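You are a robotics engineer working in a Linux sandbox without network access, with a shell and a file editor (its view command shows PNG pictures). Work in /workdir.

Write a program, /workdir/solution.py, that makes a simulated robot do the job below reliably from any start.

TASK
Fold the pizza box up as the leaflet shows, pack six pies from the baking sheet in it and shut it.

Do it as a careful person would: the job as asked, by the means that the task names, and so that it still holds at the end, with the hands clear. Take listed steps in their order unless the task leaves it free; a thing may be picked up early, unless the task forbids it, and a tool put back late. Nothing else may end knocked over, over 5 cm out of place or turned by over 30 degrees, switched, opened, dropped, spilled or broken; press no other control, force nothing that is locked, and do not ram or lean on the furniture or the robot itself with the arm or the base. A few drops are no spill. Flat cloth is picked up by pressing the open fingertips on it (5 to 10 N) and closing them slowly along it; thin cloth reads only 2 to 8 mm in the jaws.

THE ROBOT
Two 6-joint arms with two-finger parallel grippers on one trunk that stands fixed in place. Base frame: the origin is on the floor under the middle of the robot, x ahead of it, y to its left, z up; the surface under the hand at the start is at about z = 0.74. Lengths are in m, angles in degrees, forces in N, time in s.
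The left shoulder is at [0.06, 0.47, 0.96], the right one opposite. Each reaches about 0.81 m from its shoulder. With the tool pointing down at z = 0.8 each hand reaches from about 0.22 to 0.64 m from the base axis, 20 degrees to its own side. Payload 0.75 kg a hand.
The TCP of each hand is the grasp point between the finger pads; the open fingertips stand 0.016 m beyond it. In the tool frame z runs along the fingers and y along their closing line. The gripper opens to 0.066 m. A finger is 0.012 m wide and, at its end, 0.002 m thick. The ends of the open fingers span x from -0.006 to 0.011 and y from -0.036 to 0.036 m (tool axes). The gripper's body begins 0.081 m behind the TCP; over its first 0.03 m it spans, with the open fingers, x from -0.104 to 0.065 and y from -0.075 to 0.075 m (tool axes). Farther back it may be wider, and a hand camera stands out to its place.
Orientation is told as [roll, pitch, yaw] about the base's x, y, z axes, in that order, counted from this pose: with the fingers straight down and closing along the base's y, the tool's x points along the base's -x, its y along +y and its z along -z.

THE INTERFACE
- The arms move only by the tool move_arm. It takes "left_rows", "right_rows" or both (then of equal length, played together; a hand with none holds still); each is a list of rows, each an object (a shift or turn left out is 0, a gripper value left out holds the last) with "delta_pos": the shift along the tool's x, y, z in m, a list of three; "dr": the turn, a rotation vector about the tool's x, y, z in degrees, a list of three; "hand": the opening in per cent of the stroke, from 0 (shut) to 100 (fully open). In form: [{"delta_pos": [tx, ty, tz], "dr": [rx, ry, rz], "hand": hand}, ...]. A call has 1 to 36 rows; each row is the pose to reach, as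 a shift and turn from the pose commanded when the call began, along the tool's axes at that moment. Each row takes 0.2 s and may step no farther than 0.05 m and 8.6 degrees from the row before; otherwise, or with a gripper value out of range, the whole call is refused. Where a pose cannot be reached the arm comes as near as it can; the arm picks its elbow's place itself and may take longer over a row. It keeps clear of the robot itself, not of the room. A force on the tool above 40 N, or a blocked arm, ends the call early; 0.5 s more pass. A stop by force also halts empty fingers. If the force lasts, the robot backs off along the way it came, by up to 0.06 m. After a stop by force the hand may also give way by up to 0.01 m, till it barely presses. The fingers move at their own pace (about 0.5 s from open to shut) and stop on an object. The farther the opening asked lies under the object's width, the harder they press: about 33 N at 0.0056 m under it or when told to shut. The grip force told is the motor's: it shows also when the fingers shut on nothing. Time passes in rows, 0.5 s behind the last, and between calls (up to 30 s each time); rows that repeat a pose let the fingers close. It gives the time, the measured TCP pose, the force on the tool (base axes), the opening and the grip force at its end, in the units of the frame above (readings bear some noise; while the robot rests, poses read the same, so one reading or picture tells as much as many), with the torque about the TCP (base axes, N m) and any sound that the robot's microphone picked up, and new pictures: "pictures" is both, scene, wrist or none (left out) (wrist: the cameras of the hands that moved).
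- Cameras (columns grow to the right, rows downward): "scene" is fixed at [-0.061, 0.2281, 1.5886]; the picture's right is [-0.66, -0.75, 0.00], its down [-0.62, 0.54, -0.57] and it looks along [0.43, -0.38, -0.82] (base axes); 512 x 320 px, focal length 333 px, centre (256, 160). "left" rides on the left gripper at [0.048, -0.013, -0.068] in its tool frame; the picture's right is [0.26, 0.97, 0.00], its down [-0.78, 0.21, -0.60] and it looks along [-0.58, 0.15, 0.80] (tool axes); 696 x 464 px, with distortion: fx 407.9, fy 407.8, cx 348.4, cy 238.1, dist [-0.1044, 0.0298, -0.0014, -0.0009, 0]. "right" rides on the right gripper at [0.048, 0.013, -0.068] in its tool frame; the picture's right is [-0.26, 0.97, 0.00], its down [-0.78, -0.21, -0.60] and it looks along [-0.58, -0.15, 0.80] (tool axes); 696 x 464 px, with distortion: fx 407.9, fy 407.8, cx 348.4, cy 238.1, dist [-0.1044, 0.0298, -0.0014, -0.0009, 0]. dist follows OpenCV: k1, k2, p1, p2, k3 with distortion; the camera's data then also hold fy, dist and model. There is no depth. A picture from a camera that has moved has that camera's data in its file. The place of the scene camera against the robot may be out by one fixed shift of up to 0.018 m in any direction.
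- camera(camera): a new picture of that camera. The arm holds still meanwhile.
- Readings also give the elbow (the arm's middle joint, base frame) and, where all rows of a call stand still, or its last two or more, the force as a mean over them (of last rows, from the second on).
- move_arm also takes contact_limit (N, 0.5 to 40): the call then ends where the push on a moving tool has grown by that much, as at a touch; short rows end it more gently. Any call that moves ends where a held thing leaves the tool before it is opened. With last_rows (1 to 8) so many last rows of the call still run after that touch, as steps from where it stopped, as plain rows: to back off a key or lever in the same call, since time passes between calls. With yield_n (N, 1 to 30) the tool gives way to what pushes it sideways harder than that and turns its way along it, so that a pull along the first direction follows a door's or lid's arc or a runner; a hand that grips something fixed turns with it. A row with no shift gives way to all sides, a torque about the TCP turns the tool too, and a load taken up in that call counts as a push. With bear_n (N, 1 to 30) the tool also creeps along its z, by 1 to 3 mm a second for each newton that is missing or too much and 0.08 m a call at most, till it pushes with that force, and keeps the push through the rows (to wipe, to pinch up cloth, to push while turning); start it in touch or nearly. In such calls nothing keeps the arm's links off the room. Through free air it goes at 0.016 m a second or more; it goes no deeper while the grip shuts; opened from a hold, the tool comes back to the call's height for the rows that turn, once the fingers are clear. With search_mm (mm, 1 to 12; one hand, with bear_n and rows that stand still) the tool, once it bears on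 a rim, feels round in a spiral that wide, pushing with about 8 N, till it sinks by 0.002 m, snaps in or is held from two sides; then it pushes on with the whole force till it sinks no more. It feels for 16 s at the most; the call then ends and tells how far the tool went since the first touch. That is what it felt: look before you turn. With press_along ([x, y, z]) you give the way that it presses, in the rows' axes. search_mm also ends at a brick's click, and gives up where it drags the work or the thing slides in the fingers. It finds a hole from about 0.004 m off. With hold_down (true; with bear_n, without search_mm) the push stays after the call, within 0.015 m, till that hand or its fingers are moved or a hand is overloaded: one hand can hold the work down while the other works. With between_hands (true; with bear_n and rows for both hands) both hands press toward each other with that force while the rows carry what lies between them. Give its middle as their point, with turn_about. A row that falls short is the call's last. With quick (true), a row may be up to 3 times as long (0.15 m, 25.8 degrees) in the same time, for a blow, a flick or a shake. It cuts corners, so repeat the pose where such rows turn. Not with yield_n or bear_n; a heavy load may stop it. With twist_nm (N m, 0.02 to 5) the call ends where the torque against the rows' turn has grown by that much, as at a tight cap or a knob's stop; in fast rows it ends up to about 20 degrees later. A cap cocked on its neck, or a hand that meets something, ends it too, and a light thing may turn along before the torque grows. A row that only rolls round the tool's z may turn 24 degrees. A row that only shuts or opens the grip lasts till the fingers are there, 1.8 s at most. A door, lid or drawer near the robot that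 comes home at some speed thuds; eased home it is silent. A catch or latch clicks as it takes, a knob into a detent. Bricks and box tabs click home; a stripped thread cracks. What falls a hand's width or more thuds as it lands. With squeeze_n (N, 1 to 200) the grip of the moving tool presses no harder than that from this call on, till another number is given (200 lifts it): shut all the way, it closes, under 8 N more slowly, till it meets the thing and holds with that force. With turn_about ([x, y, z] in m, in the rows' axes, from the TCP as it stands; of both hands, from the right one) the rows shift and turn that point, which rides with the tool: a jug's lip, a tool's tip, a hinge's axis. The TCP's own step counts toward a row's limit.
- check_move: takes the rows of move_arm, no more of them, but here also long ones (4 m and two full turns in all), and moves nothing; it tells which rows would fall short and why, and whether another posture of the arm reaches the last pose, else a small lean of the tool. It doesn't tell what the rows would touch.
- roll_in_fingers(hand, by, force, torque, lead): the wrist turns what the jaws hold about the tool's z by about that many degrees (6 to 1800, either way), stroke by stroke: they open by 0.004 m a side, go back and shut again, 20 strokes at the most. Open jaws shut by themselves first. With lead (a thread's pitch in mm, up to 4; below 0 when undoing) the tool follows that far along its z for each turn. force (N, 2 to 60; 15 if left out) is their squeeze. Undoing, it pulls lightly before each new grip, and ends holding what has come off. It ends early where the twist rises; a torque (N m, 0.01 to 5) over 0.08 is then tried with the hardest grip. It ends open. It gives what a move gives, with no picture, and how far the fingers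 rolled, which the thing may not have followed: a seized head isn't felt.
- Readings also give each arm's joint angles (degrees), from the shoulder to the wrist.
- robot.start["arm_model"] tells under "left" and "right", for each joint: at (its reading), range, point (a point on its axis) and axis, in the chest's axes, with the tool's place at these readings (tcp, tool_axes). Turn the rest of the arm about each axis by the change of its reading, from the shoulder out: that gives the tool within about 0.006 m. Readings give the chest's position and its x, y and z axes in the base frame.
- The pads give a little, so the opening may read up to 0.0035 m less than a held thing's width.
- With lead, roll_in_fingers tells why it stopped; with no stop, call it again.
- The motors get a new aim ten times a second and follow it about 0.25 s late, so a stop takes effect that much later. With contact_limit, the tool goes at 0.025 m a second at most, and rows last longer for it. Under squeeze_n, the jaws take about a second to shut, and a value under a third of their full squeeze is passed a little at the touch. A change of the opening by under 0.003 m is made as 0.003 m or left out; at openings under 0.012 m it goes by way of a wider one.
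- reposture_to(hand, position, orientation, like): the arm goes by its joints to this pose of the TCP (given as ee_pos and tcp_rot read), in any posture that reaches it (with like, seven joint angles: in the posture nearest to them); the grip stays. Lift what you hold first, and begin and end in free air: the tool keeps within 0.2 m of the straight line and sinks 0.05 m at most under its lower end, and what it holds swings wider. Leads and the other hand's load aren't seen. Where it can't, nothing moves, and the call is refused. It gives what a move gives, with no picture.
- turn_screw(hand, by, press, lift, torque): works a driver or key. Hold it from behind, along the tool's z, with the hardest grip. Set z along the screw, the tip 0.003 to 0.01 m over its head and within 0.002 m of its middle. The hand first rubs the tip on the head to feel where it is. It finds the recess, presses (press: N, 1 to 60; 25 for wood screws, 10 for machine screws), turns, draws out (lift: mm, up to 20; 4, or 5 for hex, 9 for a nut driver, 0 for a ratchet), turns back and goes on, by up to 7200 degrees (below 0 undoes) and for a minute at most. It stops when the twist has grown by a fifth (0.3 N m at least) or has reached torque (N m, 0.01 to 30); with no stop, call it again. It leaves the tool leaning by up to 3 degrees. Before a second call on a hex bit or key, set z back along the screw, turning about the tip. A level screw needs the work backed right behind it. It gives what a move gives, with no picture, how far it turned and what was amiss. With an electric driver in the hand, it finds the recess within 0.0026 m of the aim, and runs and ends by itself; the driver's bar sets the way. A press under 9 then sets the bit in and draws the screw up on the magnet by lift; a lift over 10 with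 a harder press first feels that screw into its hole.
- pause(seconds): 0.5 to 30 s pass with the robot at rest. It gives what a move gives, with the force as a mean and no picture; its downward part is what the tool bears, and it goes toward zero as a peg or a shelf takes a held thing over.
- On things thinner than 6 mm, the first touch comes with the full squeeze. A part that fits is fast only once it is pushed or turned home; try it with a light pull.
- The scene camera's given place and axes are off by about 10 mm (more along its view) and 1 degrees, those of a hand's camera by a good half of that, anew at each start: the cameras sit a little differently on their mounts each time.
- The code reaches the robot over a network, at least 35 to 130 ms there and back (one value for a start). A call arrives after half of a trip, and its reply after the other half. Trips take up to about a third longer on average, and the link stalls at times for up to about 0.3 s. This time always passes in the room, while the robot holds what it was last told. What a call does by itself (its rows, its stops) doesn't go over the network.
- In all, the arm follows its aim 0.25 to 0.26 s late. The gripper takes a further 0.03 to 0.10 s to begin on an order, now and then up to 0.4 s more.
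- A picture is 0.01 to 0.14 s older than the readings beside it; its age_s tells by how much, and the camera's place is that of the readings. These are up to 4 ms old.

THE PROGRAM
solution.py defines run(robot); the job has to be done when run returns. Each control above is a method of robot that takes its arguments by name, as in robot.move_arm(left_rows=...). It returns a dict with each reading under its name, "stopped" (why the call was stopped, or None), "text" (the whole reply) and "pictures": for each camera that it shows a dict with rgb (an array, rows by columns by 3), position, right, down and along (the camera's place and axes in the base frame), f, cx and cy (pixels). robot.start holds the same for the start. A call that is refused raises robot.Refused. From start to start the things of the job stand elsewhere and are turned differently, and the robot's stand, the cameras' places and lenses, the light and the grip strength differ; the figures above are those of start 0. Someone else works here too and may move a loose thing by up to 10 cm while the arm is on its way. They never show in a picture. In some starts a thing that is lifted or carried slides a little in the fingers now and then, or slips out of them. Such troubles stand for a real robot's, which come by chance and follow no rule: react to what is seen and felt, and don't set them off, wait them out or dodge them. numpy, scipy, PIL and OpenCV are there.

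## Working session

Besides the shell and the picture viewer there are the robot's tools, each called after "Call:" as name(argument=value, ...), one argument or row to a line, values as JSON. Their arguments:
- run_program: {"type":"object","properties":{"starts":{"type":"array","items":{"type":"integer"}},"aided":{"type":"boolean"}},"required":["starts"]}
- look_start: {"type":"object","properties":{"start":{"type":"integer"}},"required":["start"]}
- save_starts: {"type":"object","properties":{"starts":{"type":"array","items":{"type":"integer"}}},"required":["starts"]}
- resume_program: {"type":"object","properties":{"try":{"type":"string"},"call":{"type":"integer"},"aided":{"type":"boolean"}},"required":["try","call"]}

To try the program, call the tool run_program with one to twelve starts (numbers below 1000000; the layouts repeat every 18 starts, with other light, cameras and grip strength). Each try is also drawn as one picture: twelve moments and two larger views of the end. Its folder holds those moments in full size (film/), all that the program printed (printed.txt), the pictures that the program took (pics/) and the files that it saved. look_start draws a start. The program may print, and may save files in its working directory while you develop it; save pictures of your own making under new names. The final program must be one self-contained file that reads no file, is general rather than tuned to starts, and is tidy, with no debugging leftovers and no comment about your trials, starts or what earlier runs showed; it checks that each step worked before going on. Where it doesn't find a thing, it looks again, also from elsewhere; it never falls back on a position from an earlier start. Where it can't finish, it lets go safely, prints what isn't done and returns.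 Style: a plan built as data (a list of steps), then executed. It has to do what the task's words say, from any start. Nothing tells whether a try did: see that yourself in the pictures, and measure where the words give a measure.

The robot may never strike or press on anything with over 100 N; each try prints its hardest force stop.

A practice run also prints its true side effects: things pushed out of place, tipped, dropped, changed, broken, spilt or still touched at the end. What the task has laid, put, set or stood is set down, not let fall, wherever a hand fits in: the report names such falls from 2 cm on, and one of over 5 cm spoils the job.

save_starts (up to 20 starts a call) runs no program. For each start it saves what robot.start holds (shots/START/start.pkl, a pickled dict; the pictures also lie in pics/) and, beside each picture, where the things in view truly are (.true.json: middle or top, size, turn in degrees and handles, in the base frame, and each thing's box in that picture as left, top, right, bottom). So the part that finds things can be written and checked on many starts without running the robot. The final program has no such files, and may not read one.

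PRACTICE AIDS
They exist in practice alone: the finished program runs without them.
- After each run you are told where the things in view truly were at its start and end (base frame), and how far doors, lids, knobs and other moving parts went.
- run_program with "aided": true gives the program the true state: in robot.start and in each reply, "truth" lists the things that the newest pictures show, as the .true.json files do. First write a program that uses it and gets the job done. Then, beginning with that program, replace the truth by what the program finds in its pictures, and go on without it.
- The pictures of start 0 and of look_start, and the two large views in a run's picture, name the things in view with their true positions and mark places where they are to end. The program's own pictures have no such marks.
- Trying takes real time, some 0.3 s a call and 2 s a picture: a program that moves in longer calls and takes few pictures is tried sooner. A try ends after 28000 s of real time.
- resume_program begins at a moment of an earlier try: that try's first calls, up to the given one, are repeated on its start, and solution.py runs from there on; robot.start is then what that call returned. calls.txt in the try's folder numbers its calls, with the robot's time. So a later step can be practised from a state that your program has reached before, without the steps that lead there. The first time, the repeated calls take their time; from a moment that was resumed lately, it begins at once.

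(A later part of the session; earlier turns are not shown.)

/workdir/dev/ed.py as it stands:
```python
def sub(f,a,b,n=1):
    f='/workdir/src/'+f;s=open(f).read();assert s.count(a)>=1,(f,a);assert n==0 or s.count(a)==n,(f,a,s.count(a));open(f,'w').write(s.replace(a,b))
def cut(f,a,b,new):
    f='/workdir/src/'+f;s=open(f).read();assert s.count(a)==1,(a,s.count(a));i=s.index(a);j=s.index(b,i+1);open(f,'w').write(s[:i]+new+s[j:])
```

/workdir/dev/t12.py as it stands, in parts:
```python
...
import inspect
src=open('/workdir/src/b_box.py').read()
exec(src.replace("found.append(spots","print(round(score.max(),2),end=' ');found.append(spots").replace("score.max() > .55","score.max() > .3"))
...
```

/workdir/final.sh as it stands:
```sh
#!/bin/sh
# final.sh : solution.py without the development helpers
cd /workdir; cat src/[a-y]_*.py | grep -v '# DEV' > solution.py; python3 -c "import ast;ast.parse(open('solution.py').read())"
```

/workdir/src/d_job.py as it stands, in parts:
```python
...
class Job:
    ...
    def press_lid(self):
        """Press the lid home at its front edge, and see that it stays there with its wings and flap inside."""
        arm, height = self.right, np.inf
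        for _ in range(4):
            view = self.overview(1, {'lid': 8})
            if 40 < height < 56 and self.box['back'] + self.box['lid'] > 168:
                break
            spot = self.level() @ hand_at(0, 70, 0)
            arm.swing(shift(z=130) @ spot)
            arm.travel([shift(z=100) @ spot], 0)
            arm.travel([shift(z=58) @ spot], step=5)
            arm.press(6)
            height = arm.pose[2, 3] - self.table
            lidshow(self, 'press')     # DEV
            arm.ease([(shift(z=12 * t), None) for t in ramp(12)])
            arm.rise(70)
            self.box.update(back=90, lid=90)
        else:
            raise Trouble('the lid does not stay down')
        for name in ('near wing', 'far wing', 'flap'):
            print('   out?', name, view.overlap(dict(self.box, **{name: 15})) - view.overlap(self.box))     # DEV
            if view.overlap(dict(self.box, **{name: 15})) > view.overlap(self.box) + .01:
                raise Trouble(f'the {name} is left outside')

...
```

```bash
cd /workdir; cat src/a_arm.py
```

```text
"""Fold a pizza box as its leaflet shows, pack six pies in it and shut it."""
from contextlib import suppress

import cv2
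import numpy as np
from scipy.ndimage import gaussian_filter1d, map_coordinates, minimum_filter1d
from scipy.optimize import least_squares
from scipy.spatial.transform import Rotation as Rot

# ------------------------------------------------------------------ geometry
# Lengths are in mm, angles in degrees, forces in N; poses are 4 x 4 matrices.

X, Y, Z = np.eye(3)
inv, norm = np.linalg.inv, np.linalg.norm


def rot(axis, degrees):
    t = np.radians(degrees)
    k = np.array([[0, -axis[2], axis[1]], [axis[2], 0, -axis[0]], [-axis[1], axis[0], 0]])
    return np.eye(3) + np.sin(t) * k + (1 - np.cos(t)) * k @ k


def pose(rotation=None, place=(0, 0, 0)):
    T = np.eye(4)
    T[:3, 3] = place
    if rotation is not None:
        T[:3, :3] = rotation
    return T


def shift(x=0., y=0., z=0.):
    return pose(place=(x, y, z))


def turn(axis, degrees):
    return pose(rot(axis, degrees))


def about(point, axis, degrees):
    return shift(*point) @ turn(axis, degrees) @ shift(*-point)


def ramp(count):
    return np.arange(1, count + 1) / count


def rotvec(rotation):
    return Rot.from_matrix(rotation[:3, :3]).as_rotvec(degrees=True)


def twist(v):
    return pose(Rot.from_rotvec(v[:3], degrees=True).as_matrix(), v[3:])


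def carry(T, points):
    return np.asarray(points, float) @ T[:3, :3].T + T[:3, 3]


def between(A, B, t):
    turned = Rot.from_rotvec(t * rotvec(A[:3, :3].T @ B[:3, :3]), degrees=True).as_matrix()
    return pose(A[:3, :3] @ turned, A[:3, 3] + t * (B[:3, 3] - A[:3, 3]))


def apart(A, B):
    return norm(A[:3, 3] - B[:3, 3]), norm(rotvec(A[:3, :3].T @ B[:3, :3]))


def yaw_of(T):
    return np.degrees(np.arctan2(T[1, 0], T[0, 0]))


def wrap(degrees):
    return (degrees + 180) % 360 - 180


def unit(v):
    return v / np.maximum(norm(v, axis=-1, keepdims=True), 1e-9)


class Trouble(Exception):
    """A step did not come out as it should."""


# ------------------------------------------------------------------ the arms

DOWN = pose(np.diag([-1., 1, -1]))      # fingers down, closing along y, camera looking along +x
TIP = shift(3.5, 0, 16)                 # the point between the fingertips, in the tool frame
STROKE = 66.
STILL = (np.eye(4), None)               # a step that moves neither hand nor fingers
JOINTS = [0, 1, 3, 4, 5, 6]
STIFFNESS = np.array([2.5, 4.6, 3.8, .9, 1.4, .2])      # N m per degree


def hand_at(x, y, z, yaw=0., pitch=0., roll=0.):
    return shift(x, y, z) @ turn(Z, yaw) @ turn(Y, pitch) @ turn(X, roll) @ DOWN


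def row(motion, width):
    hand = {} if width is None else {'hand': float(np.clip(100 * width / STROKE, 0, 100))}
    return {'delta_pos': (motion[:3, 3] / 1000).tolist(), 'dr': rotvec(motion).tolist(), **hand}


def drive(courses, **options):
    """Play the courses of one or both arms. False if the robot stopped on the way."""
    count, robot = max(map(len, courses.values())), next(iter(courses)).robot
    for first in range(0, count, 36):
        parts = {arm: (course + course[-1:] * count)[first:min(first + 36, count)] for arm, course in courses.items()}
        reply = robot.move_arm(**{arm.side + '_rows': arm.rows(part) for arm, part in parts.items()}, **options)
        for arm, part in parts.items():
            arm.read(reply)
            arm.command = part[-1][0]
            if reply['stopped'] or arm.short:
                arm.command, arm.aim = arm.q.copy(), arm.q.copy()
        if reply['stopped'] or arm.short:
            return False
    return True


class Arm:
    """One arm. Poses are those of the point between its fingertips."""

    def __init__(self, robot, side):
        self.robot, self.side = robot, side
        model, chest = robot.start['arm_model'][side], np.array([0, 0, 960.])
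        self.axes = unit(np.array(model['axis'], float)[JOINTS])
        self.points = np.array(model['point'])[JOINTS] * 1000 + chest
        self.at = np.array(model['at'])[JOINTS]
        self.range = np.array(model['range'])[JOINTS]
        tool = Rot.from_matrix(np.array(model['tool_axes']).T).as_matrix()
        self.tip = pose(tool, np.array(model['tcp']) * 1000 + chest) @ TIP
        self.offsets = np.zeros(6)      # true joint angles less their readings
        self.clicks = 0                 # how many have been heard
        self.read(robot.start)
        shot = robot.start['pictures'][side]
        lens = Rot.from_matrix(np.c_[shot['right'], shot['down'], shot['along']]).as_matrix()
        self.mount = inv(self.pose) @ pose(lens, np.array(shot['position']) * 1000)     # camera on the hand
        self.white = np.ones(3)         # how this camera sees grey
        self.command, self.aim = self.q.copy(), self.q.copy()
        self.sense, self.bias, self.lead = np.zeros(6), np.zeros(6), np.zeros(6)
        self.band = np.array([.16, .7, .4, .12, .25, .14])      # dead band of each joint
        self.doubt = np.array([np.diag([.09, (.3 * b) ** 2]) for b in self.band])

    def forward(self, q, jacobian=False):
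        R, t, points, axes = np.eye(3), np.zeros(3), [], []
        for axis, point, angle in zip(self.axes, self.points, q - self.at):
            points.append(R @ point + t)
            axes.append(R @ axis)
            r = rot(axis, angle)
            t, R = t + R @ (point - r @ point), R @ r
        T = pose(R, t) @ self.tip
        if not jacobian:
            return T
        return T, np.r_[np.cross(axes, T[:3, 3] - np.array(points)).T / 1000, np.array(axes).T]

    def inverse(self, T, q):
        for _ in range(40):
            U, J = self.forward(q, True)
            error = np.r_[(T[:3, 3] - U[:3, 3]) / 1000, np.radians(rotvec(T[:3, :3] @ U[:3, :3].T))]
            if abs(error).max() < 1e-5:
                break
            step = np.degrees(np.linalg.solve(J.T @ J + 1e-5 * np.eye(6), J.T @ error))
            q = q + step * min(1, 20 / abs(step).max())
        return q

    def posture(self, T):
        """The elbow-up joint angles for a pose, or None where it is out of reach."""
        mirror = 1 if self.side == 'right' else -1
        waist = np.degrees(np.arctan2(*(T[:2, 3] - self.points[0, :2])[::-1]))
        q = self.inverse(T, np.array([mirror * waist, 20, 90, 0, 70, mirror * wrap(waist - yaw_of(T @ DOWN))]))
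        read = q - self.offsets
        free = (read > self.range[:, 0] + 3).all() and (read < self.range[:, 1] - 3).all() and q[2] > 24
        return q if free and apart(self.forward(q), T)[0] < .5 else None

    def reaches(self, T, bend=36):
        """Whether the arm gets to a pose with its elbow still bent."""
        q = self.posture(T)
        return q is not None and q[2] > bend

    def read(self, reply):
        side = self.side
        tool = Rot.from_euler('xyz', reply[side + '_tcp_rot'], degrees=True).as_matrix() @ DOWN[:3, :3]
        T = pose(tool, np.array(reply[side + '_ee_pos']) * 1000) @ TIP
        self.q = self.inverse(T, np.array(reply[side + '_joint angles'])[JOINTS])
        self.width, self.grip = reply[side + '_gripper_width'] * 1000, reply[side + '_grip_force']
        self.force, self.reply = np.array(reply[side + '_force']), reply
        self.short = 'out of reach' in reply.get('text', '')
        self.clicks += sum(line.count('click') for line in reply.get('text', '').split('\n') if line.startswith('heard'))
        if reply.get('stopped'):
            self.lead = np.zeros(6)

    @property
    def pose(self):
        return self.forward(self.q + self.offsets)

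    @property
    def goal(self):
        return self.forward(self.aim + self.offsets)

    def rows(self, commands):
        """Joint commands, each with an opening, as the rows of a call."""
        back = TIP @ inv(self.forward(self.command))
        return [row(back @ self.forward(q) @ inv(TIP), width) for q, width in commands]

    def course(self, stops, step=25., angle=6.):
        """Commands through stops (pose, opening, force that the fingertips exert) that allow for give and friction."""
        A, before, commands = self.goal, self.command, []
        for T, width, force in stops:
            far, turned = apart(A, T)
            for t in ramp(int(max(far / step, turned / angle)) + 1):
                q = self.inverse(between(A, T, t), self.aim + self.offsets) - self.offsets
                self.sense = np.clip(self.sense + (q - self.aim) / .06, -1, 1)
                self.aim = q
                give = 0 if force is None else self.forward(q, True)[1][:len(force)].T @ force / STIFFNESS
                command = q + self.bias + self.band * self.sense + give
                far, turned = apart(self.forward(before) @ inv(TIP), self.forward(command) @ inv(TIP))
                commands += [(before + (command - before) * k, width) for k in ramp(int(max(far / 45, turned / 8)) + 1)]
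                before = command
            A = T
        return commands

    def follow(self, stops, step=25., angle=6., **options):
        return drive({self: self.course(stops, step, angle)}, **options)

    def travel(self, poses, width=None, **options):
        """Go through poses in free air, and learn the joints' lag from where the arm comes to rest."""
        self.aim, start = self.q.copy(), self.q.copy()
        if not self.follow([(T, width, None) for T in poses], **options):
            return False
        for j in range(6):
            far = min(abs(self.aim[j] - start[j]), 20)
            self.doubt[j] += np.diag([.0009 + .0006 * far, .0002 * far * self.band[j]])
            if abs(self.sense[j]) == 1:
                h = np.array([1, self.sense[j]])
                gain = self.doubt[j] @ h / (h @ self.doubt[j] @ h + (.06 + .005 * far) ** 2)
                change = gain * np.clip(self.aim[j] - self.q[j], -1.5, 1.5)
                self.bias[j] = np.clip(self.bias[j] + change[0], -1.5, 1.5)
                self.band[j] = np.clip(self.band[j] + change[1], .05, 1.3)
                self.doubt[j] -= np.outer(gain, h @ self.doubt[j])
        return True

    def settle(self, T, width=None, within=2., **options):
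        for _ in range(5):
            if not self.travel([T], width, **options):
                return False
            far, turned = apart(self.pose, T)
            if far < within and turned < within * .4:
                break
        return True

    def swing(self, T):
        """Go by the joints to a pose in free air; this also makes the commanded pose known exactly."""
        q = self.posture(T)
        if q is None:
            raise Trouble('a pose is out of reach')
        q = q - self.offsets
        T = self.forward(q) @ inv(TIP)
        angles = Rot.from_matrix((T @ DOWN)[:3, :3]).as_euler('xyz', degrees=True)
        for _ in range(3):
            self.read(self.robot.reposture_to(hand=self.side, position=(T[:3, 3] / 1000).tolist(),
                                              orientation=angles.tolist(), like=np.insert(q, 2, 0).tolist()))
            if not self.reply['stopped']:
                self.command, self.aim, self.sense, self.lead = q, self.q.copy(), np.zeros(6), np.zeros(6)
                return
        raise Trouble('the arm is blocked')

    def nudge(self, steps, **options):
        """Play steps (motion in the room, opening) from wherever the arm is told to be, also in contact."""
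        tool = self.pose @ inv(TIP)
        rows = [row(inv(tool) @ motion @ tool, width) for motion, width in steps]
        self.read(self.robot.move_arm(**{self.side + '_rows': rows}, **options))
        return not self.reply['stopped']

    def leading(self, load, steps, axes):
        """Add to steps what the soft joints need for the fingertips to exert that load without straying."""
        J = self.forward(self.q, True)[1]
        lead = J @ (J[:3].T @ load / STIFFNESS) * np.r_[[1000 * np.radians(1)] * 3, 1, 1, 1]
        change, self.lead, tips = (lead - self.lead) * axes, lead, self.pose[:3, 3]
        parts = np.minimum(np.arange(1, len(steps) + 1) / 3, 1)[:, None] * np.roll(change, 3)
        return [(shift(*tips) @ twist(part) @ shift(*-tips) @ motion, width) for part, (motion, width) in zip(parts, steps)]

    def bear(self, force, steps, side=np.zeros(3), **options):
        """Play steps while the hand keeps pressing down, and sideways with that force."""
        return self.nudge(self.leading(side - force * Z, steps, [1, 1, 0, 1, 1, 1]), bear_n=force, hold_down=True,
                          press_along=(-self.pose[2, :3]).tolist(), **options)

    def press(self, force, side=np.zeros(3)):
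        """Come to bear with that force in stages, as the arm overshoots where it is stiff."""
        for stage in np.linspace(5, force, int(force / 6) + 1):
            self.bear(stage, [STILL] * 4, side * stage / force)

    def pivot(self, force, sign, axis, degrees, width=None):
        """Keep one fingertip pressed on its spot while the hand turns about it and the jaws go to a width."""
        goal = rot(axis, degrees) @ self.pose[:3, :3]
        for _ in range(3):
            degrees = rotvec(goal @ self.pose[:3, :3].T) @ axis
            tip, way, change = self.finger(sign), -sign * self.pose[:3, 1], 0 if width is None else width - self.width
            share = .5 + .2 * abs(way[2]) * -np.sign(change)     # a leaning hand must not lift the fingertip
            steps = [(about(tip, axis, degrees * t) @ shift(*way * change * share * t), width and self.width + change * t)
                     for t in ramp(int(max(abs(degrees) / 3.5, abs(change) / 3.2)) + 1)]
            if self.bear(force, steps + steps[-1:], squeeze_n=200):
                return
            self.bear(.6 * force, [STILL] * 3)

    def ease(self, steps):
        """Stop pressing in the course of these steps."""
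        self.nudge(self.leading(np.zeros(3), steps, 1), squeeze_n=200)

    def rise(self, height, width=None, **options):
        count = int(height / 22) + 1
        self.nudge([(shift(z=height * (i + 1) / count), width) for i in range(count)], **options)

    def finger(self, sign):
        """Where the tip of one finger is."""
        return carry(self.pose, [0, sign * self.width / 2, 0])

    def shoot(self, width=STROKE):
        self.nudge([(shift(), width)], pictures='wrist', squeeze_n=200)
        return self.reply['pictures'][self.side]
```

```bash
cd /workdir; sed -n 255,430p src/d_job.py
```

```text
        F = frames(self.box)[name]
        across = F[:3, 2]
        down = unit(across * across[2] - Z)
        T = pose(np.c_[np.cross(across, down), across, down], carry(F, point) - lift * down)
        return T if T[:3, 0] @ way < 0 else T @ turn(Z, 180)

    def take_side(self, name, along, height):
        """Take a side between the fingers so high above its crease, and set it upright as they close."""
        arm, spot = self.right, np.sign(PANELS[name].middle[0]) * (PANELS[name].at + height) * X + along * Y
        out, self.box[name] = 9 * self.crease(name)[:3, 0], 94
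        arm.swing(shift(*out) @ self.gripping(name, spot, 90))
        arm.travel([shift(*out) @ self.gripping(name, spot, lift) for lift in (70, 0)], 44)
        arm.travel([self.gripping(name, spot)] * 4, 0, squeeze_n=200)
        show(self, name, 'take')     # DEV
        self.box[name] = 88

    def leave_side(self):
        self.right.nudge([(shift(), 26)] * 3)
        self.right.rise(70)

    def slide_blank(self, way, spin):
        """Slide the flat card over the table under the fingertips, set where the pull also turns it the right way."""
        arm, aside = self.right, way @ self.level()[:3, 0]
        ahead = np.clip(-BLANK_GYRATION ** 2 * np.radians(spin) * aside / (aside ** 2 + 100), 0, 175)
        for share in (1, .75, .5, .25, 0):
            spot = self.level() @ hand_at(30, BLANK_MIDDLE + ahead * share, 0, 90)
            if arm.reaches(spot) and arm.reaches(shift(z=90) @ spot):
                break
        arm.swing(shift(z=90) @ spot)
        arm.travel([shift(z=height) @ spot for height in (40, 6)], 0, step=12)
        arm.press(12)
        arm.bear(12, [(shift(*way * t), None) for t in ramp(int(np.clip(norm(way) / 5, 4, 36)))], 5 * unit(way))
        show(self, 'far side', 'slide')     # DEV
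        arm.ease([(shift(z=12 * t), None) for t in ramp(3)])
        arm.rise(90)

    def move_box(self, place, play):
        """Set the box at that place, unless it stands there; by its far side once that is up."""
        self.station, self.play = dict(zip(('x', 'y', 'yaw'), place)), play
        for _ in range(5):
            self.look(lambda: self.level() @ hand_at(50, -60, 125, 90))
            x, y, spin = (self.station[key] - self.box[key] for key in self.station)
            flat = max(self.box['far side'], self.box['near side']) < 70
            if np.hypot(x, y) < 22 if flat else np.hypot(x, y) < 12 and abs(spin) < 3.5:
                return
            if flat:
                self.slide_blank(np.array([x, y, 0]), spin)
                self.box.update(x=self.station['x'], y=self.station['y'])
            else:
                motion = box_pose(dict(self.box, **self.station)) @ inv(box_pose(self.box))
                self.take_side('far side', -40, 25)
                self.right.travel([motion @ self.right.pose], step=15, angle=3)
                self.leave_side()
                self.box.update(self.station)
        raise Trouble('the box does not move to its place')

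    def fetch_box(self):
        """Bring the box back if it has strayed from where it is worked on. True if it had."""
        strayed = (abs(np.array([self.box[key] for key in self.station]) - list(self.station.values())) > self.play).any()
        if strayed:
            self.move_box(self.station.values(), self.play)
        return strayed

    def fold_ear(self, name, sweep):
        """Hold the base down with one fingertip, and sweep the ear in with the other finger."""
        arm, (x, y), path, back, due = self.right, *SWEEPS[sweep]
        sx, sy = np.sign(PANELS[name].middle[:2])
        self.overview(sy)
        for _ in range(3):
            if self.fetch_box():
                self.overview(sy)
            C = self.level() @ shift(x * sx - 1.5, y * sy) @ turn(Z, 90 * sy - path[0][0] * sx * sy)
            arm.travel([astride(C, -sy, 0, height, 4) for height in (110, 55, 22)], STROKE)
            arm.settle(astride(C, -sy, 0, 6, 4), STROKE, step=8)
            arm.press(19)
            show(self, name, 'press')     # DEV
            for (before, _), (after, width) in zip(path + back, path[1:] + back):
                arm.pivot(19, -sy, sx * sy * Z, before - after, width)
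                show(self, name, 'turn')     # DEV
                if (after, width) == path[-1]:
                    arm.read(self.robot.pause(seconds=10))
            inward = self.level()[:3, :3] @ [-sx * max(x - 68, 0), -3 * sy, 0]     # clear of the side, which would cling
            arm.ease([(shift(z=12 * t), None) for t in ramp(3)] + [(shift(*12 * Z + inward * t), None) for t in ramp(3)])
            arm.rise(100)
            self.box[name] = due
            self.overview(sy, {name: 8})
            if self.box[name] > due - 15:
                return
        raise Trouble(f'the {name} does not stay in')

    def roll_over(self):
        """Draw the front wall upright by its inner wall, and press that down over the ears."""
        arm = self.right

        def follow(before, stops, further):
            for after in np.array(stops) - [further, 0, 0, 0]:
                path = [before + (after - before) * t for t in ramp(8)]
                path = [(astride(C, sign, -out, high, 0, width), width, -force * Z) for out, high, width, force in path]
                if not arm.follow(path, step=4, squeeze_n=200) and after[1] < 30:
                    arm.follow(path[-1:], step=4, squeeze_n=200)
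                show(self, 'front', 'roll')     # DEV
                before = after
            return before

        for attempt in range(3):
            for name in ('far side', 'near side'):
                self.take_side(name, 40, 18)
                self.leave_side()
            self.inspect('front')
            C, sign = self.crease('front'), self.over('front', 0)[1]
            here = np.array([self.profile('front', 'lip', 17)[0] + 12, 65, 60, 0])
            arm.travel([astride(C, sign, -here[0] - 6, 115, 0, 60)], 60)
            arm.settle(astride(C, sign, -here[0], 65, 0, 60))
            for further in (0, 9, 18):      # where the box has slid along, the fingertip has too short a lever
                here = follow(here, [(-40, 57, 60, 2)] + ROLL[0][1:] if further else ROLL[0], further)
                height = arm.pose[2, 3] - self.table
                if height < 47:
                    break
            if height < 47 or attempt == 2:
                follow(here, ROLL[1], further)
                return
            arm.rise(80, STROKE)

    def lock_front(self):
        """Pinch the inner wall against the front wall, and rock the hand till the tabs have clicked into their slots."""
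        arm, C = self.right, self.crease('front')
        arm.clicks = 0

        def rock(change, lift, width, count, **options):
            tips = arm.pose[:3, 3]
            arm.nudge([(shift(z=lift * t) @ about(tips, C[:3, 1], -change * t), width) for t in ramp(count)], **options)
            show(self, 'front', 'rock')     # DEV

        for height in (20, 14, 24, 14, 18):
            arm.nudge([(shift(), 0)] * 5, squeeze_n=200)
            show(self, 'front', 'shut')     # DEV
            if arm.width < 4.5:
                break
            for change in (6, 6, -6, -6, -6, -5, 5, 6):      # the tabs scrape over the base
                if arm.width > 12:
                    rock(change, 0, 0, 3)
            for squeeze in (11, 18, 7):
                for change, lift in ((0, 0), (5, -1.5), (5, -1.5), (-10, 0)):
                    if arm.width < 12 and arm.clicks < 2:
                        rock(change, lift, 0, 5, squeeze_n=squeeze)
            arm.nudge([(shift(), width) for width in (16, 20, 24, 28, 32)], squeeze_n=200)
            rock(-np.degrees(np.arcsin(arm.pose[:3, 2] @ C[:3, 0])), self.table + height - arm.pose[2, 3], None, 4)
            if arm.clicks:
                self.box.update(front=90, top=81, lip=98)
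                self.box['x'], self.box['y'] = carry(self.level(), [0, carry(inv(self.level()), arm.pose[:3, 3])[1] - 103, 0])[:2]
                return arm.rise(90)
        arm.nudge([(shift(*-20 * t * C[:3, 0]), 32 + 34 * t) for t in ramp(5)], squeeze_n=200)
        self.box.update(front=48, top=75, lip=35)
        raise Trouble('the tabs of the front wall have not clicked home')

    def close_front(self):
        self.raise_flap('front', 50)
        self.roll_over()
        self.lock_front()

    # -------------------------------------------------------------- the lid

    def hold_box(self):
        """The left hand takes the near side, so that the box stays down."""
        arm, B = self.left, self.level()
        for tilt in range(46, 60, 3):
            T = B @ hand_at(-101.6, 52, 39, -90, -tilt)
            if arm.reaches(T):
                break
        arm.swing(shift(z=70) @ T @ shift(z=-40))
        arm.travel([shift(z=20) @ T @ shift(z=-40)], 40)
        arm.settle(T, 40, step=12)
        arm.travel([T] * 4, 0, squeeze_n=200)
        if not .8 < arm.width < 9:
            raise Trouble('the left hand has missed the near side')
        arm.press(17)
```

```bash
cd /workdir; sed -i 's/if 40 < height < 56 and/if 40 < height < 51 and/' src/d_job.py; ./build.sh exp/e1.py; cd dev; timeout 400 python3 fake.py > /tmp/fk_log.txt 2>&1; tail -3 /tmp/fk_log.txt; grep -c '!!' /tmp/fk/out.txt; cd ..; ./final.sh; grep -n -i 'dev\|print\|open(' solution.py; awk 'length>135{print FILENAME": "FNR": "length}' solution.py; wc solution.py
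```

```text
TROUBLE the lid does not stay down 593
0
1406:            print(f'Stopped: {trouble}. Not done:', ', '.join(' '.join(map(str, rest[:2])) for rest in PLAN[index:]))
1408:    print('The box is folded, packed and shut.')
solution.py: 471: 144
 1408  9141 72602 solution.py
```

```bash
cd /workdir; sed -n 466,476p solution.py; grep -n "SWEEPS = " -A2 solution.py | awk '{print length}'
```

```text
        return self.pixels(carry(self.back, points))

    def pies(self, height):
        """The middles of the pies whose tops lie at that height, the clearest first."""
        spots = np.stack(np.meshgrid(np.arange(120., 760), np.arange(-620., 480), [height]), -1)[:, :, 0]
        glossy = cv2.dilate(self.pie, np.ones((41, 41))) & (self.rgb[..., 0] > .85 * cv2.dilate(self.rgb[..., 0] * self.pie, np.ones((41, 41))))
        votes = np.clip((self.tint - np.where(glossy, .17, .27)) / .05, -1, 1) * (cv2.dilate(self.fingers, np.ones((5, 5))) == 0)
        votes = sample(votes, self.project(spots)) * (norm(spots - self.pose[:3, 3], axis=-1) < 3 * (self.pose[2, 3] - height))
        radius = np.hypot(*np.mgrid[-31:32, -31:32])
        kernel = np.clip(PIE_RADIUS - radius, -1, 1) * (radius < 31)
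        score, found = cv2.filter2D(votes, -1, kernel / abs(kernel).sum()), []
133
96
107
```

```bash
cd /workdir; python3 - <<'E'
import sys; sys.path.insert(0,'dev')
from ed import *
sub('b_box.py',"""        glossy = cv2.dilate(self.pie, np.ones((41, 41))) & (self.rgb[..., 0] > .85 * cv2.dilate(self.rgb[..., 0] * self.pie, np.ones((41, 41))))
""","""        red, around = self.rgb[..., 0], np.ones((41, 41))
        glossy = cv2.dilate(self.pie, around) & (red > .85 * cv2.dilate(red * self.pie, around))
""")
E
./final.sh; awk 'length>133{print FILENAME": "FNR": "length}' solution.py; grep -n "glossy" solution.py; cp -r src src_ctx17
```

```text
solution.py: 453: 134
solution.py: 865: 134
472:        glossy = cv2.dilate(self.pie, around) & (red > .85 * cv2.dilate(red * self.pie, around))
473:        votes = np.clip((self.tint - np.where(glossy, .17, .27)) / .05, -1, 1) * (cv2.dilate(self.fingers, np.ones((5, 5))) == 0)
```

Call:
run_program(
  starts=[108,109,110,111,112,113,114,115,116,117,118,119],
)

```text
start 108: the program ran to its end; ended at 2152 s after 1081 calls; force stops 2, the hardest at 41 N; side effects: none; picture: runs/082_start108/film.png
truly, at the start (base frame, m): pizza box middle [0.368, -0.277, 0.741], turned 178.0 degrees; pie middle [0.316, 0.184, 0.755], turned -74.0 degrees; pizza box inside top [0.368, -0.279, 0.743], turned 178.0 degrees; pie middle [0.413, 0.118, 0.755], turned 138.0 degrees; pie middle [0.479, 0.215, 0.755], turned -148.0 degrees; pie middle [0.331, 0.102, 0.755], turned 175.0 degrees; pie middle [0.494, 0.134, 0.755], turned 101.0 degrees; pie middle [0.397, 0.2, 0.755], turned -111.0 degrees; pizza box wall top middle [0.374, -0.116, 0.741], turned to -0.0 degrees (shut 90.0, open 0.0); pizza box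 front wall middle [0.373, -0.145, 0.741], turned to -0.0 degrees (shut 90.0, open 0.0); pizza box inner wall middle [0.375, -0.088, 0.741], turned to 0.0 degrees (shut 90.0, open 0.0); pizza box right front ear middle [0.246, -0.14, 0.741], turned to -0.0 degrees (shut 90.0, open 0.0); pizza box right side middle [0.241, -0.273, 0.741], turned to 0.0 degrees (shut 90.0, open 0.0); pizza box left front ear middle [0.5, -0.149, 0.741], turned to -0.0 degrees (shut 90.0, open 0.0); baking sheet middle [0.405, 0.159, 0.744], turned 101.0 degrees; pizza box left side middle [0.495, -0.281, 0.741], turned to 0.0 degrees (shut 90.0, open 0.0)
truly, at the end (base frame, m): pizza box inside top [0.405, -0.24, 0.743], turned 179.0 degrees; pie middle [0.406, -0.223, 0.754], turned 123.0 degrees; baking sheet middle [0.405, 0.159, 0.744], turned 101.0 degrees; pizza box back wall middle [0.404, -0.344, 0.767], turned to 90.4 degrees (shut 90.0, open 0.0); pizza box lid middle [0.405, -0.243, 0.789], turned to 91.6 degrees (shut 90.0, open 0.0); pizza box right side middle [0.304, -0.236, 0.767], turned to 90.0 degrees (shut 90.0, open 0.0); pizza box left side middle [0.506, -0.24, 0.767], turned to 91.5 degrees (shut 90.0, open 0.0); pizza box wall top middle [0.407, -0.135, 0.793], turned to 80.5 degrees (shut 90.0, open 0.0); pizza box lid flap middle [0.407, -0.145, 0.765], turned to 99.0 degrees (shut 90.0, open 0.0); pizza box inner wall middle [0.407, -0.138, 0.769], turned to 98.6 degrees (shut 90.0, open 0.0); pizza box front wall middle [0.407, -0.131, 0.767], turned to 89.5 degrees (shut 90.0, open 0.0)
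truly, parts that move: pizza box wall top turns from 90 (shut) to 0 (open) degrees: -0 at the start, -0 to 117.3 on the way, 80.5 at the end; pizza box front wall turns from 90 (shut) to 0 (open) degrees: -0 at the start, -0.1 to 94.6 on the way, 89.5 at the end; pizza box inner wall turns from 90 (shut) to 0 (open) degrees: 0 at the start, -1.2 to 109.7 on the way, 98.6 at the end; pizza box right front ear turns from 90 (shut) to 0 (open) degrees: -0 at the start, -56.5 to 129.5 on the way, 89.6 at the end; pizza box right side turns from 90 (shut) to 0 (open) degrees: 0 at the start, 0 to 154.3 on the way, 90 at the end; pizza box left front ear turns from 90 (shut) to 0 (open) degrees: -0 at the start, -36.3 to 117.6 on the way, 89.6 at the end; pizza box left side turns from 90 (shut) to 0 (open) degrees: 0 at the start, 0 to 150.2 on the way, 91.5 at the end; pizza box back wall turns from 90 (shut) to 0 (open) degrees: -0 at the start, -0.1 to 90.5 on the way, 90.4 at the end
The box is folded, packed and shut.

start 109: the program ran to its end; ended at 2471 s after 1206 calls; force stops 2, the hardest at 46 N; side effects: none; picture: runs/082_start109/film.png
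truly, at the start (base frame, m): pizza box middle [0.398, -0.317, 0.741], turned 166.0 degrees; pie middle [0.398, 0.188, 0.755], turned 155.0 degrees; pizza box inside top [0.397, -0.318, 0.743], turned 166.0 degrees; pie middle [0.252, 0.074, 0.755], turned -20.0 degrees; pie middle [0.288, 0.149, 0.755], turned -57.0 degrees; pie middle [0.323, 0.224, 0.755], turned -94.0 degrees; pie middle [0.362, 0.113, 0.755], turned -168.0 degrees; pie middle [0.327, 0.038, 0.755], turned -131.0 degrees; pizza box front wall middle [0.429, -0.188, 0.741], turned to -0.0 degrees (shut 90.0, open 0.0); pizza box wall top middle [0.436, -0.16, 0.741], turned to -0.0 degrees (shut 90.0, open 0.0); baking sheet middle [0.325, 0.131, 0.744], turned 155.0 degrees; pizza box inner wall middle [0.443, -0.133, 0.741], turned to 0.0 degrees (shut 90.0, open 0.0); pizza box right side middle [0.274, -0.287, 0.741], turned to 0.0 degrees (shut 90.0, open 0.0); pizza box left front ear middle [0.553, -0.218, 0.741], turned to -0.0 degrees (shut 90.0, open 0.0); pizza box left side middle [0.521, -0.347, 0.741], turned to 0.0 degrees (shut 90.0, open 0.0); pizza box back wall middle [0.367, -0.445, 0.741], turned to -0.0 degrees (shut 90.0, open 0.0)
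truly, at the end (base frame, m): pizza box inside top [0.396, -0.236, 0.743], turned 176.0 degrees; pie middle [0.399, -0.218, 0.754], turned 176.0 degrees; baking sheet middle [0.325, 0.131, 0.744], turned 155.0 degrees; pizza box back wall middle [0.388, -0.341, 0.767], turned to 89.1 degrees (shut 90.0, open 0.0); pizza box lid middle [0.395, -0.24, 0.789], turned to 93.0 degrees (shut 90.0, open 0.0); pizza box right lid wing middle [0.298, -0.231, 0.768], turned to 87.9 degrees (shut 90.0, open 0.0); pizza box right side middle [0.294, -0.227, 0.767], turned to 89.6 degrees (shut 90.0, open 0.0); pizza box left side middle [0.496, -0.242, 0.767], turned to 91.5 degrees (shut 90.0, open 0.0); pizza box wall top middle [0.403, -0.131, 0.793], turned to 84.4 degrees (shut 90.0, open 0.0); pizza box lid flap middle [0.402, -0.145, 0.765], turned to 103.2 degrees (shut 90.0, open 0.0); pizza box inner wall middle [0.403, -0.135, 0.768], turned to 94.8 degrees (shut 90.0, open 0.0)
truly, parts that move: pizza box front wall turns from 90 (shut) to 0 (open) degrees: -0 at the start, -0.1 to 99.6 on the way, 89.5 at the end; pizza box wall top turns from 90 (shut) to 0 (open) degrees: -0 at the start, -0 to 128.8 on the way, 84.4 at the end; pizza box inner wall turns from 90 (shut) to 0 (open) degrees: 0 at the start, -0.7 to 106.2 on the way, 94.8 at the end; pizza box right side turns from 90 (shut) to 0 (open) degrees: 0 at the start, 0 to 155.4 on the way, 89.6 at the end; pizza box left front ear turns from 90 (shut) to 0 (open) degrees: -0 at the start, -27.8 to 134.1 on the way, 89.6 at the end; pizza box left side turns from 90 (shut) to 0 (open) degrees: 0 at the start, 0 to 147.9 on the way, 91.5 at the end; pizza box back wall turns from 90 (shut) to 0 (open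) degrees: -0 at the start, -0.1 to 90.4 on the way, 89.1 at the end; pizza box right back ear turns from 90 (shut) to 0 (open) degrees: 0 at the start, -61.1 to 142.7 on the way, 89.6 at the end
The box is folded, packed and shut.

start 110: the program ran to its end; ended at 2435 s after 1200 calls; force stops 4, the hardest at 45 N; side effects: none; picture: runs/082_start110/film.png
truly, at the start (base frame, m): pizza box middle [0.45, -0.35, 0.741], turned 167.0 degrees; pie middle [0.624, 0.153, 0.755], turned -25.0 degrees; pizza box inside top [0.449, -0.352, 0.743], turned 167.0 degrees; pie middle [0.46, 0.178, 0.755], turned -99.0 degrees; pie middle [0.447, 0.096, 0.755], turned 12.0 degrees; pie middle [0.542, 0.165, 0.755], turned -62.0 degrees; pie middle [0.611, 0.071, 0.755], turned 86.0 degrees; pie middle [0.529, 0.083, 0.755], turned 49.0 degrees; pizza box right front ear middle [0.356, -0.192, 0.741], turned to -0.0 degrees (shut 90.0, open 0.0); pizza box right side middle [0.326, -0.321, 0.741], turned to 0.0 degrees (shut 90.0, open 0.0); pizza box front wall middle [0.48, -0.221, 0.741], turned to -0.0 degrees (shut 90.0, open 0.0); pizza box wall top middle [0.486, -0.193, 0.741], turned to -0.0 degrees (shut 90.0, open 0.0); pizza box inner wall middle [0.493, -0.166, 0.741], turned to 0.0 degrees (shut 90.0, open 0.0); pizza box left front ear middle [0.604, -0.25, 0.741], turned to -0.0 degrees (shut 90.0, open 0.0); pizza box right back ear middle [0.296, -0.45, 0.741], turned to 0.0 degrees (shut 90.0, open 0.0); baking sheet middle [0.535, 0.124, 0.744], turned -99.0 degrees
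truly, at the end (base frame, m): pizza box inside top [0.406, -0.239, 0.743], turned 179.0 degrees; pie middle [0.41, -0.22, 0.754], turned -149.0 degrees; pizza box back wall middle [0.404, -0.343, 0.767], turned to 90.5 degrees (shut 90.0, open 0.0); pizza box lid middle [0.406, -0.241, 0.789], turned to 91.6 degrees (shut 90.0, open 0.0); pizza box right lid wing middle [0.308, -0.237, 0.769], turned to 87.9 degrees (shut 90.0, open 0.0); pizza box right side middle [0.304, -0.235, 0.767], turned to 89.7 degrees (shut 90.0, open 0.0); baking sheet middle [0.535, 0.124, 0.744], turned -99.0 degrees; pizza box left side middle [0.507, -0.239, 0.767], turned to 91.5 degrees (shut 90.0, open 0.0); pizza box wall top middle [0.408, -0.133, 0.793], turned to 81.0 degrees (shut 90.0, open 0.0); pizza box lid flap middle [0.408, -0.144, 0.765], turned to 99.3 degrees (shut 90.0, open 0.0); pizza box inner wall middle [0.408, -0.137, 0.768], turned to 98.1 degrees (shut 90.0, open 0.0); pizza box front wall middle [0.408, -0.13, 0.767], turned to 89.5 degrees (shut 90.0, open 0.0)
truly, parts that move: pizza box right front ear turns from 90 (shut) to 0 (open) degrees: -0 at the start, -28 to 134.6 on the way, 89.6 at the end; pizza box right side turns from 90 (shut) to 0 (open) degrees: 0 at the start, 0 to 148.1 on the way, 89.7 at the end; pizza box front wall turns from 90 (shut) to 0 (open) degrees: -0 at the start, -0.1 to 98.6 on the way, 89.5 at the end; pizza box wall top turns from 90 (shut) to 0 (open) degrees: -0 at the start, -0 to 120.5 on the way, 81 at the end; pizza box inner wall turns from 90 (shut) to 0 (open) degrees: 0 at the start, -1.4 to 108.1 on the way, 98.1 at the end; pizza box left front ear turns from 90 (shut) to 0 (open) degrees: -0 at the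 start, -53.3 to 128.8 on the way, 89.6 at the end; pizza box right back ear turns from 90 (shut) to 0 (open) degrees: 0 at the start, -28.5 to 141 on the way, 90 at the end; pizza box left side turns from 90 (shut) to 0 (open) degrees: 0 at the start, 0 to 152.8 on the way, 91.5 at the end
The box is folded, packed and shut.

start 111: the program ran to its end; ended at 2406 s after 1143 calls; force stops 1, the hardest at 40 N; side effects: none; picture: runs/082_start111/film.png
truly, at the start (base frame, m): pizza box middle [0.329, -0.242, 0.741], turned -172.0 degrees; pie middle [0.443, 0.124, 0.755], turned 124.0 degrees; pizza box inside top [0.329, -0.244, 0.743], turned -172.0 degrees; pie middle [0.374, 0.078, 0.755], turned 161.0 degrees; pie middle [0.328, 0.148, 0.755], turned -88.0 degrees; pie middle [0.259, 0.102, 0.755], turned -51.0 degrees; pie middle [0.305, 0.032, 0.755], turned -162.0 degrees; pie middle [0.397, 0.194, 0.755], turned -125.0 degrees; pizza box front wall middle [0.31, -0.112, 0.741], turned to -0.0 degrees (shut 90.0, open 0.0); pizza box wall top middle [0.306, -0.083, 0.741], turned to -0.0 degrees (shut 90.0, open 0.0); pizza box inner wall middle [0.302, -0.055, 0.741], turned to 0.0 degrees (shut 90.0, open 0.0); baking sheet middle [0.351, 0.113, 0.744], turned 124.0 degrees; pizza box left front ear middle [0.436, -0.093, 0.741], turned to -0.0 degrees (shut 90.0, open 0.0); pizza box left side middle [0.455, -0.224, 0.741], turned to 0.0 degrees (shut 90.0, open 0.0); pizza box back wall middle [0.348, -0.373, 0.741], turned to -0.0 degrees (shut 90.0, open 0.0); pizza box left back ear middle [0.474, -0.354, 0.741], turned to 0.0 degrees (shut 90.0, open 0.0)
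truly, at the end (base frame, m): pizza box inside top [0.403, -0.245, 0.743], turned 179.0 degrees; pie middle [0.4, -0.225, 0.754], turned 148.0 degrees; baking sheet middle [0.351, 0.113, 0.744], turned 124.0 degrees; pizza box back wall middle [0.4, -0.35, 0.767], turned to 89.8 degrees (shut 90.0, open 0.0); pizza box lid middle [0.403, -0.249, 0.789], turned to 92.3 degrees (shut 90.0, open 0.0); pizza box right side middle [0.301, -0.241, 0.767], turned to 89.6 degrees (shut 90.0, open 0.0); pizza box left side middle [0.504, -0.246, 0.767], turned to 91.5 degrees (shut 90.0, open 0.0); pizza box wall top middle [0.405, -0.14, 0.793], turned to 82.8 degrees (shut 90.0, open 0.0); box leaflet middle [0.642, -0.425, 0.873], turned -88.0 degrees; pizza box lid flap middle [0.405, -0.153, 0.765], turned to 103.1 degrees (shut 90.0, open 0.0); pizza box inner wall middle [0.405, -0.144, 0.768], turned to 96.3 degrees (shut 90.0, open 0.0); pizza box front wall middle [0.405, -0.137, 0.767], turned to 89.5 degrees (shut 90.0, open 0.0)
truly, parts that move: pizza box front wall turns from 90 (shut) to 0 (open) degrees: -0 at the start, -0.1 to 98.2 on the way, 89.5 at the end; pizza box wall top turns from 90 (shut) to 0 (open) degrees: -0 at the start, -0 to 130.9 on the way, 82.8 at the end; pizza box inner wall turns from 90 (shut) to 0 (open) degrees: 0 at the start, -1 to 109.6 on the way, 96.3 at the end; pizza box left front ear turns from 90 (shut) to 0 (open) degrees: -0 at the start, -61.1 to 130.4 on the way, 89.6 at the end; pizza box left side turns from 90 (shut) to 0 (open) degrees: 0 at the start, 0 to 155.4 on the way, 91.5 at the end; pizza box back wall turns from 90 (shut) to 0 (open) degrees: -0 at the start, -0.1 to 90.5 on the way, 89.8 at the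 end; pizza box left back ear turns from 90 (shut) to 0 (open) degrees: 0 at the start, -61 to 148.7 on the way, 89.6 at the end; pizza box right back ear turns from 90 (shut) to 0 (open) degrees: 0 at the start, -48.7 to 142.5 on the way, 89.6 at the end
The box is folded, packed and shut.

start 112: the program ran to its end; ended at 2449 s after 1192 calls; force stops 3, the hardest at 43 N; side effects: none; picture: runs/082_start112/film.png
truly, at the start (base frame, m): pizza box middle [0.301, -0.274, 0.741], turned 161.0 degrees; pie middle [0.414, 0.08, 0.755], turned 41.0 degrees; pizza box inside top [0.3, -0.275, 0.743], turned 161.0 degrees; pie middle [0.432, 0.196, 0.755], turned -107.0 degrees; pie middle [0.481, 0.129, 0.755], turned -70.0 degrees; pie middle [0.384, 0.263, 0.755], turned -144.0 degrees; pie middle [0.365, 0.147, 0.755], turned 4.0 degrees; pie middle [0.316, 0.215, 0.755], turned -33.0 degrees; pizza box inner wall middle [0.364, -0.095, 0.741], turned to 0.0 degrees (shut 90.0, open 0.0); pizza box wall top middle [0.354, -0.122, 0.741], turned to -0.0 degrees (shut 90.0, open 0.0); pizza box front wall middle [0.345, -0.149, 0.741], turned to -0.0 degrees (shut 90.0, open 0.0); pizza box right front ear middle [0.225, -0.107, 0.741], turned to -0.0 degrees (shut 90.0, open 0.0); baking sheet middle [0.399, 0.172, 0.744], turned -144.0 degrees; pizza box left front ear middle [0.465, -0.191, 0.741], turned to -0.0 degrees (shut 90.0, open 0.0); pizza box right side middle [0.181, -0.231, 0.741], turned to 0.0 degrees (shut 90.0, open 0.0); pizza box left side middle [0.421, -0.316, 0.741], turned to 0.0 degrees (shut 90.0, open 0.0)
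truly, at the end (base frame, m): pie middle [0.396, -0.224, 0.754], turned 134.0 degrees; baking sheet middle [0.399, 0.172, 0.744], turned -144.0 degrees; pizza box back wall middle [0.394, -0.352, 0.767], turned to 87.3 degrees (shut 90.0, open 0.0); pizza box lid middle [0.396, -0.252, 0.798], turned to 89.7 degrees (shut 90.0, open 0.0); pizza box right lid wing middle [0.298, -0.246, 0.778], turned to 87.8 degrees (shut 90.0, open 0.0); pizza box right side middle [0.294, -0.243, 0.767], turned to 89.2 degrees (shut 90.0, open 0.0); pizza box left lid wing middle [0.491, -0.249, 0.778], turned to 96.3 degrees (shut 90.0, open 0.0); pizza box left side middle [0.497, -0.246, 0.767], turned to 91.3 degrees (shut 90.0, open 0.0); pizza box lid flap middle [0.398, -0.132, 0.792], turned to 33.6 degrees (shut 90.0, open 0.0)
truly, parts that move: pizza box inner wall turns from 90 (shut) to 0 (open) degrees: 0 at the start, -2.6 to 109 on the way, 96.5 at the end; pizza box wall top turns from 90 (shut) to 0 (open) degrees: -0 at the start, -0 to 120.7 on the way, 82.7 at the end; pizza box front wall turns from 90 (shut) to 0 (open) degrees: -0 at the start, -0.1 to 90.5 on the way, 89.5 at the end; pizza box right front ear turns from 90 (shut) to 0 (open) degrees: -0 at the start, -18.5 to 129.5 on the way, 89.6 at the end; pizza box left front ear turns from 90 (shut) to 0 (open) degrees: -0 at the start, -27.2 to 108.6 on the way, 89.6 at the end; pizza box right side turns from 90 (shut) to 0 (open) degrees: 0 at the start, 0 to 144.1 on the way, 89.2 at the end; pizza box left side turns from 90 (shut) to 0 (open) degrees: 0 at the start, 0 to 147.4 on the way, 91.3 at the end; pizza box back wall turns from 90 (shut) to 0 (open) degrees: -0 at the start, -0.2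 to 90.5 on the way, 87.3 at the end
Stopped: the lid does not stay down. Not done: press_lid, withdraw

start 113: the program ran to its end; ended at 1367 s after 682 calls; force stops 3, the hardest at 48 N; side effects: none; picture: runs/082_start113/film.png
truly, at the start (base frame, m): pizza box middle [0.393, -0.109, 0.741], turned -163.0 degrees; pie middle [0.472, 0.185, 0.755], turned 154.0 degrees; pizza box inside top [0.393, -0.111, 0.743], turned -163.0 degrees; pie middle [0.487, 0.267, 0.755], turned -95.0 degrees; pie middle [0.636, 0.157, 0.755], turned 80.0 degrees; pie middle [0.65, 0.238, 0.755], turned -169.0 degrees; pie middle [0.554, 0.171, 0.755], turned 117.0 degrees; pie middle [0.568, 0.253, 0.755], turned -132.0 degrees; baking sheet middle [0.561, 0.212, 0.744], turned 80.0 degrees; pizza box right front ear middle [0.232, -0.021, 0.741], turned to -0.0 degrees (shut 90.0, open 0.0); pizza box right side middle [0.272, -0.147, 0.741], turned to 0.0 degrees (shut 90.0, open 0.0); pizza box front wall middle [0.353, 0.017, 0.741], turned to -0.0 degrees (shut 90.0, open 0.0); pizza box wall top middle [0.344, 0.044, 0.741], turned to -0.0 degrees (shut 90.0, open 0.0); pizza box inner wall middle [0.336, 0.072, 0.741], turned to 0.0 degrees (shut 90.0, open 0.0); pizza box left front ear middle [0.474, 0.055, 0.741], turned to -0.0 degrees (shut 90.0, open 0.0); pizza box right back ear middle [0.311, -0.273, 0.741], turned to 0.0 degrees (shut 90.0, open 0.0)
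truly, at the end (base frame, m): pizza box middle [0.392, -0.433, 0.742], turned -180.0 degrees; pie middle [0.472, 0.185, 0.755], turned 154.0 degrees; pizza box inside top [0.392, -0.434, 0.743], turned -180.0 degrees; pie middle [0.487, 0.267, 0.755], turned -95.0 degrees; pie middle [0.554, 0.171, 0.755], turned 117.0 degrees; pizza box right side middle [0.29, -0.433, 0.767], turned to 88.6 degrees (shut 90.0, open 0.0); pizza box right front ear middle [0.319, -0.325, 0.768], turned to 81.6 degrees (shut 90.0, open 0.0); pizza box inner wall middle [0.392, -0.283, 0.786], turned to 22.2 degrees (shut 90.0, open 0.0); pizza box right back ear middle [0.317, -0.548, 0.768], turned to 65.0 degrees (shut 90.0, open 0.0); pizza box wall top middle [0.392, -0.276, 0.759], turned to 67.9 degrees (shut 90.0, open 0.0); pizza box front wall middle [0.392, -0.301, 0.748], turned to 15.5 degrees (shut 90.0, open 0.0); pizza box left front ear middle [0.466, -0.323, 0.768], turned to 78.8 degrees (shut 90.0, open 0.0); pizza box left side middle [0.495, -0.432, 0.767], turned to 88.0 degrees (shut 90.0, open 0.0); baking sheet middle [0.561, 0.212, 0.744], turned 80.0 degrees; pizza box left back ear middle [0.468, -0.544, 0.768], turned to 72.1 degrees (shut 90.0, open 0.0); pizza box back wall middle [0.393, -0.565, 0.742], turned to -0.1 degrees (shut 90.0, open 0.0)
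truly, parts that move: pizza box right front ear turns from 90 (shut) to 0 (open) degrees: -0 at the start, -27.8 to 143.8 on the way, 81.6 at the end; pizza box right side turns from 90 (shut) to 0 (open) degrees: 0 at the start, 0 to 148 on the way, 88.6 at the end; pizza box front wall turns from 90 (shut) to 0 (open) degrees: -0 at the start, -0.9 to 96.8 on the way, 15.5 at the end; pizza box wall top turns from 90 (shut) to 0 (open) degrees: -0 at the start, -0 to 126.6 on the way, 67.9 at the end; pizza box inner wall turns from 90 (shut) to 0 (open) degrees: 0 at the start, -3.3 to 62.6 on the way, 22.2 at the end; pizza box left front ear turns from 90 (shut) to 0 (open) degrees: -0 at the start, -28.1 to 133.7 on the way, 78.8 at the end; pizza box right back ear turns from 90 (shut) to 0 (open) degrees: 0 at the start, -28.3 to 112.9 on the way, 65 at the end; pizza box right lid wing turns from 90 (shut) to 0 (open) degrees: 0 at the start, 0 to 0.1 on the way, 0.1 at the end
Stopped: the tabs of the front wall have not clicked home. Not done: close_front, move_box (398, -320, 1), raise_flap far wing, move_box (415, -320, 2), raise_flap near wing, move_box (400, -235, 0), raise_flap flap, fold_ear far back ear, fold_ear near back ear, move_box (400, -235, 0), raise_back, pack, move_box (400, -235, 0), shut_lid, press_lid, withdraw

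start 114: the program ran to its end; ended at 2367 s after 1122 calls; force stops 2, the hardest at 44 N; side effects: none; picture: runs/082_start114/film.png
truly, at the start (base frame, m): pizza box middle [0.412, -0.314, 0.741], turned 157.0 degrees; pie middle [0.439, 0.201, 0.755], turned -59.0 degrees; pizza box inside top [0.412, -0.315, 0.743], turned 157.0 degrees; pie middle [0.474, 0.089, 0.755], turned -133.0 degrees; pie middle [0.512, 0.163, 0.755], turned -170.0 degrees; pie middle [0.477, 0.275, 0.755], turned -96.0 degrees; pie middle [0.4, 0.128, 0.755], turned -22.0 degrees; pie middle [0.551, 0.237, 0.755], turned 153.0 degrees; pizza box right front ear middle [0.346, -0.142, 0.741], turned to -0.0 degrees (shut 90.0, open 0.0); baking sheet middle [0.475, 0.182, 0.744], turned 153.0 degrees; pizza box right side middle [0.295, -0.264, 0.741], turned to 0.0 degrees (shut 90.0, open 0.0); pizza box front wall middle [0.463, -0.192, 0.741], turned to -0.0 degrees (shut 90.0, open 0.0); pizza box wall top middle [0.475, -0.165, 0.741], turned to -0.0 degrees (shut 90.0, open 0.0); pizza box inner wall middle [0.486, -0.139, 0.741], turned to 0.0 degrees (shut 90.0, open 0.0); pizza box right back ear middle [0.244, -0.386, 0.741], turned to 0.0 degrees (shut 90.0, open 0.0); pizza box left front ear middle [0.581, -0.24, 0.741], turned to -0.0 degrees (shut 90.0, open 0.0)
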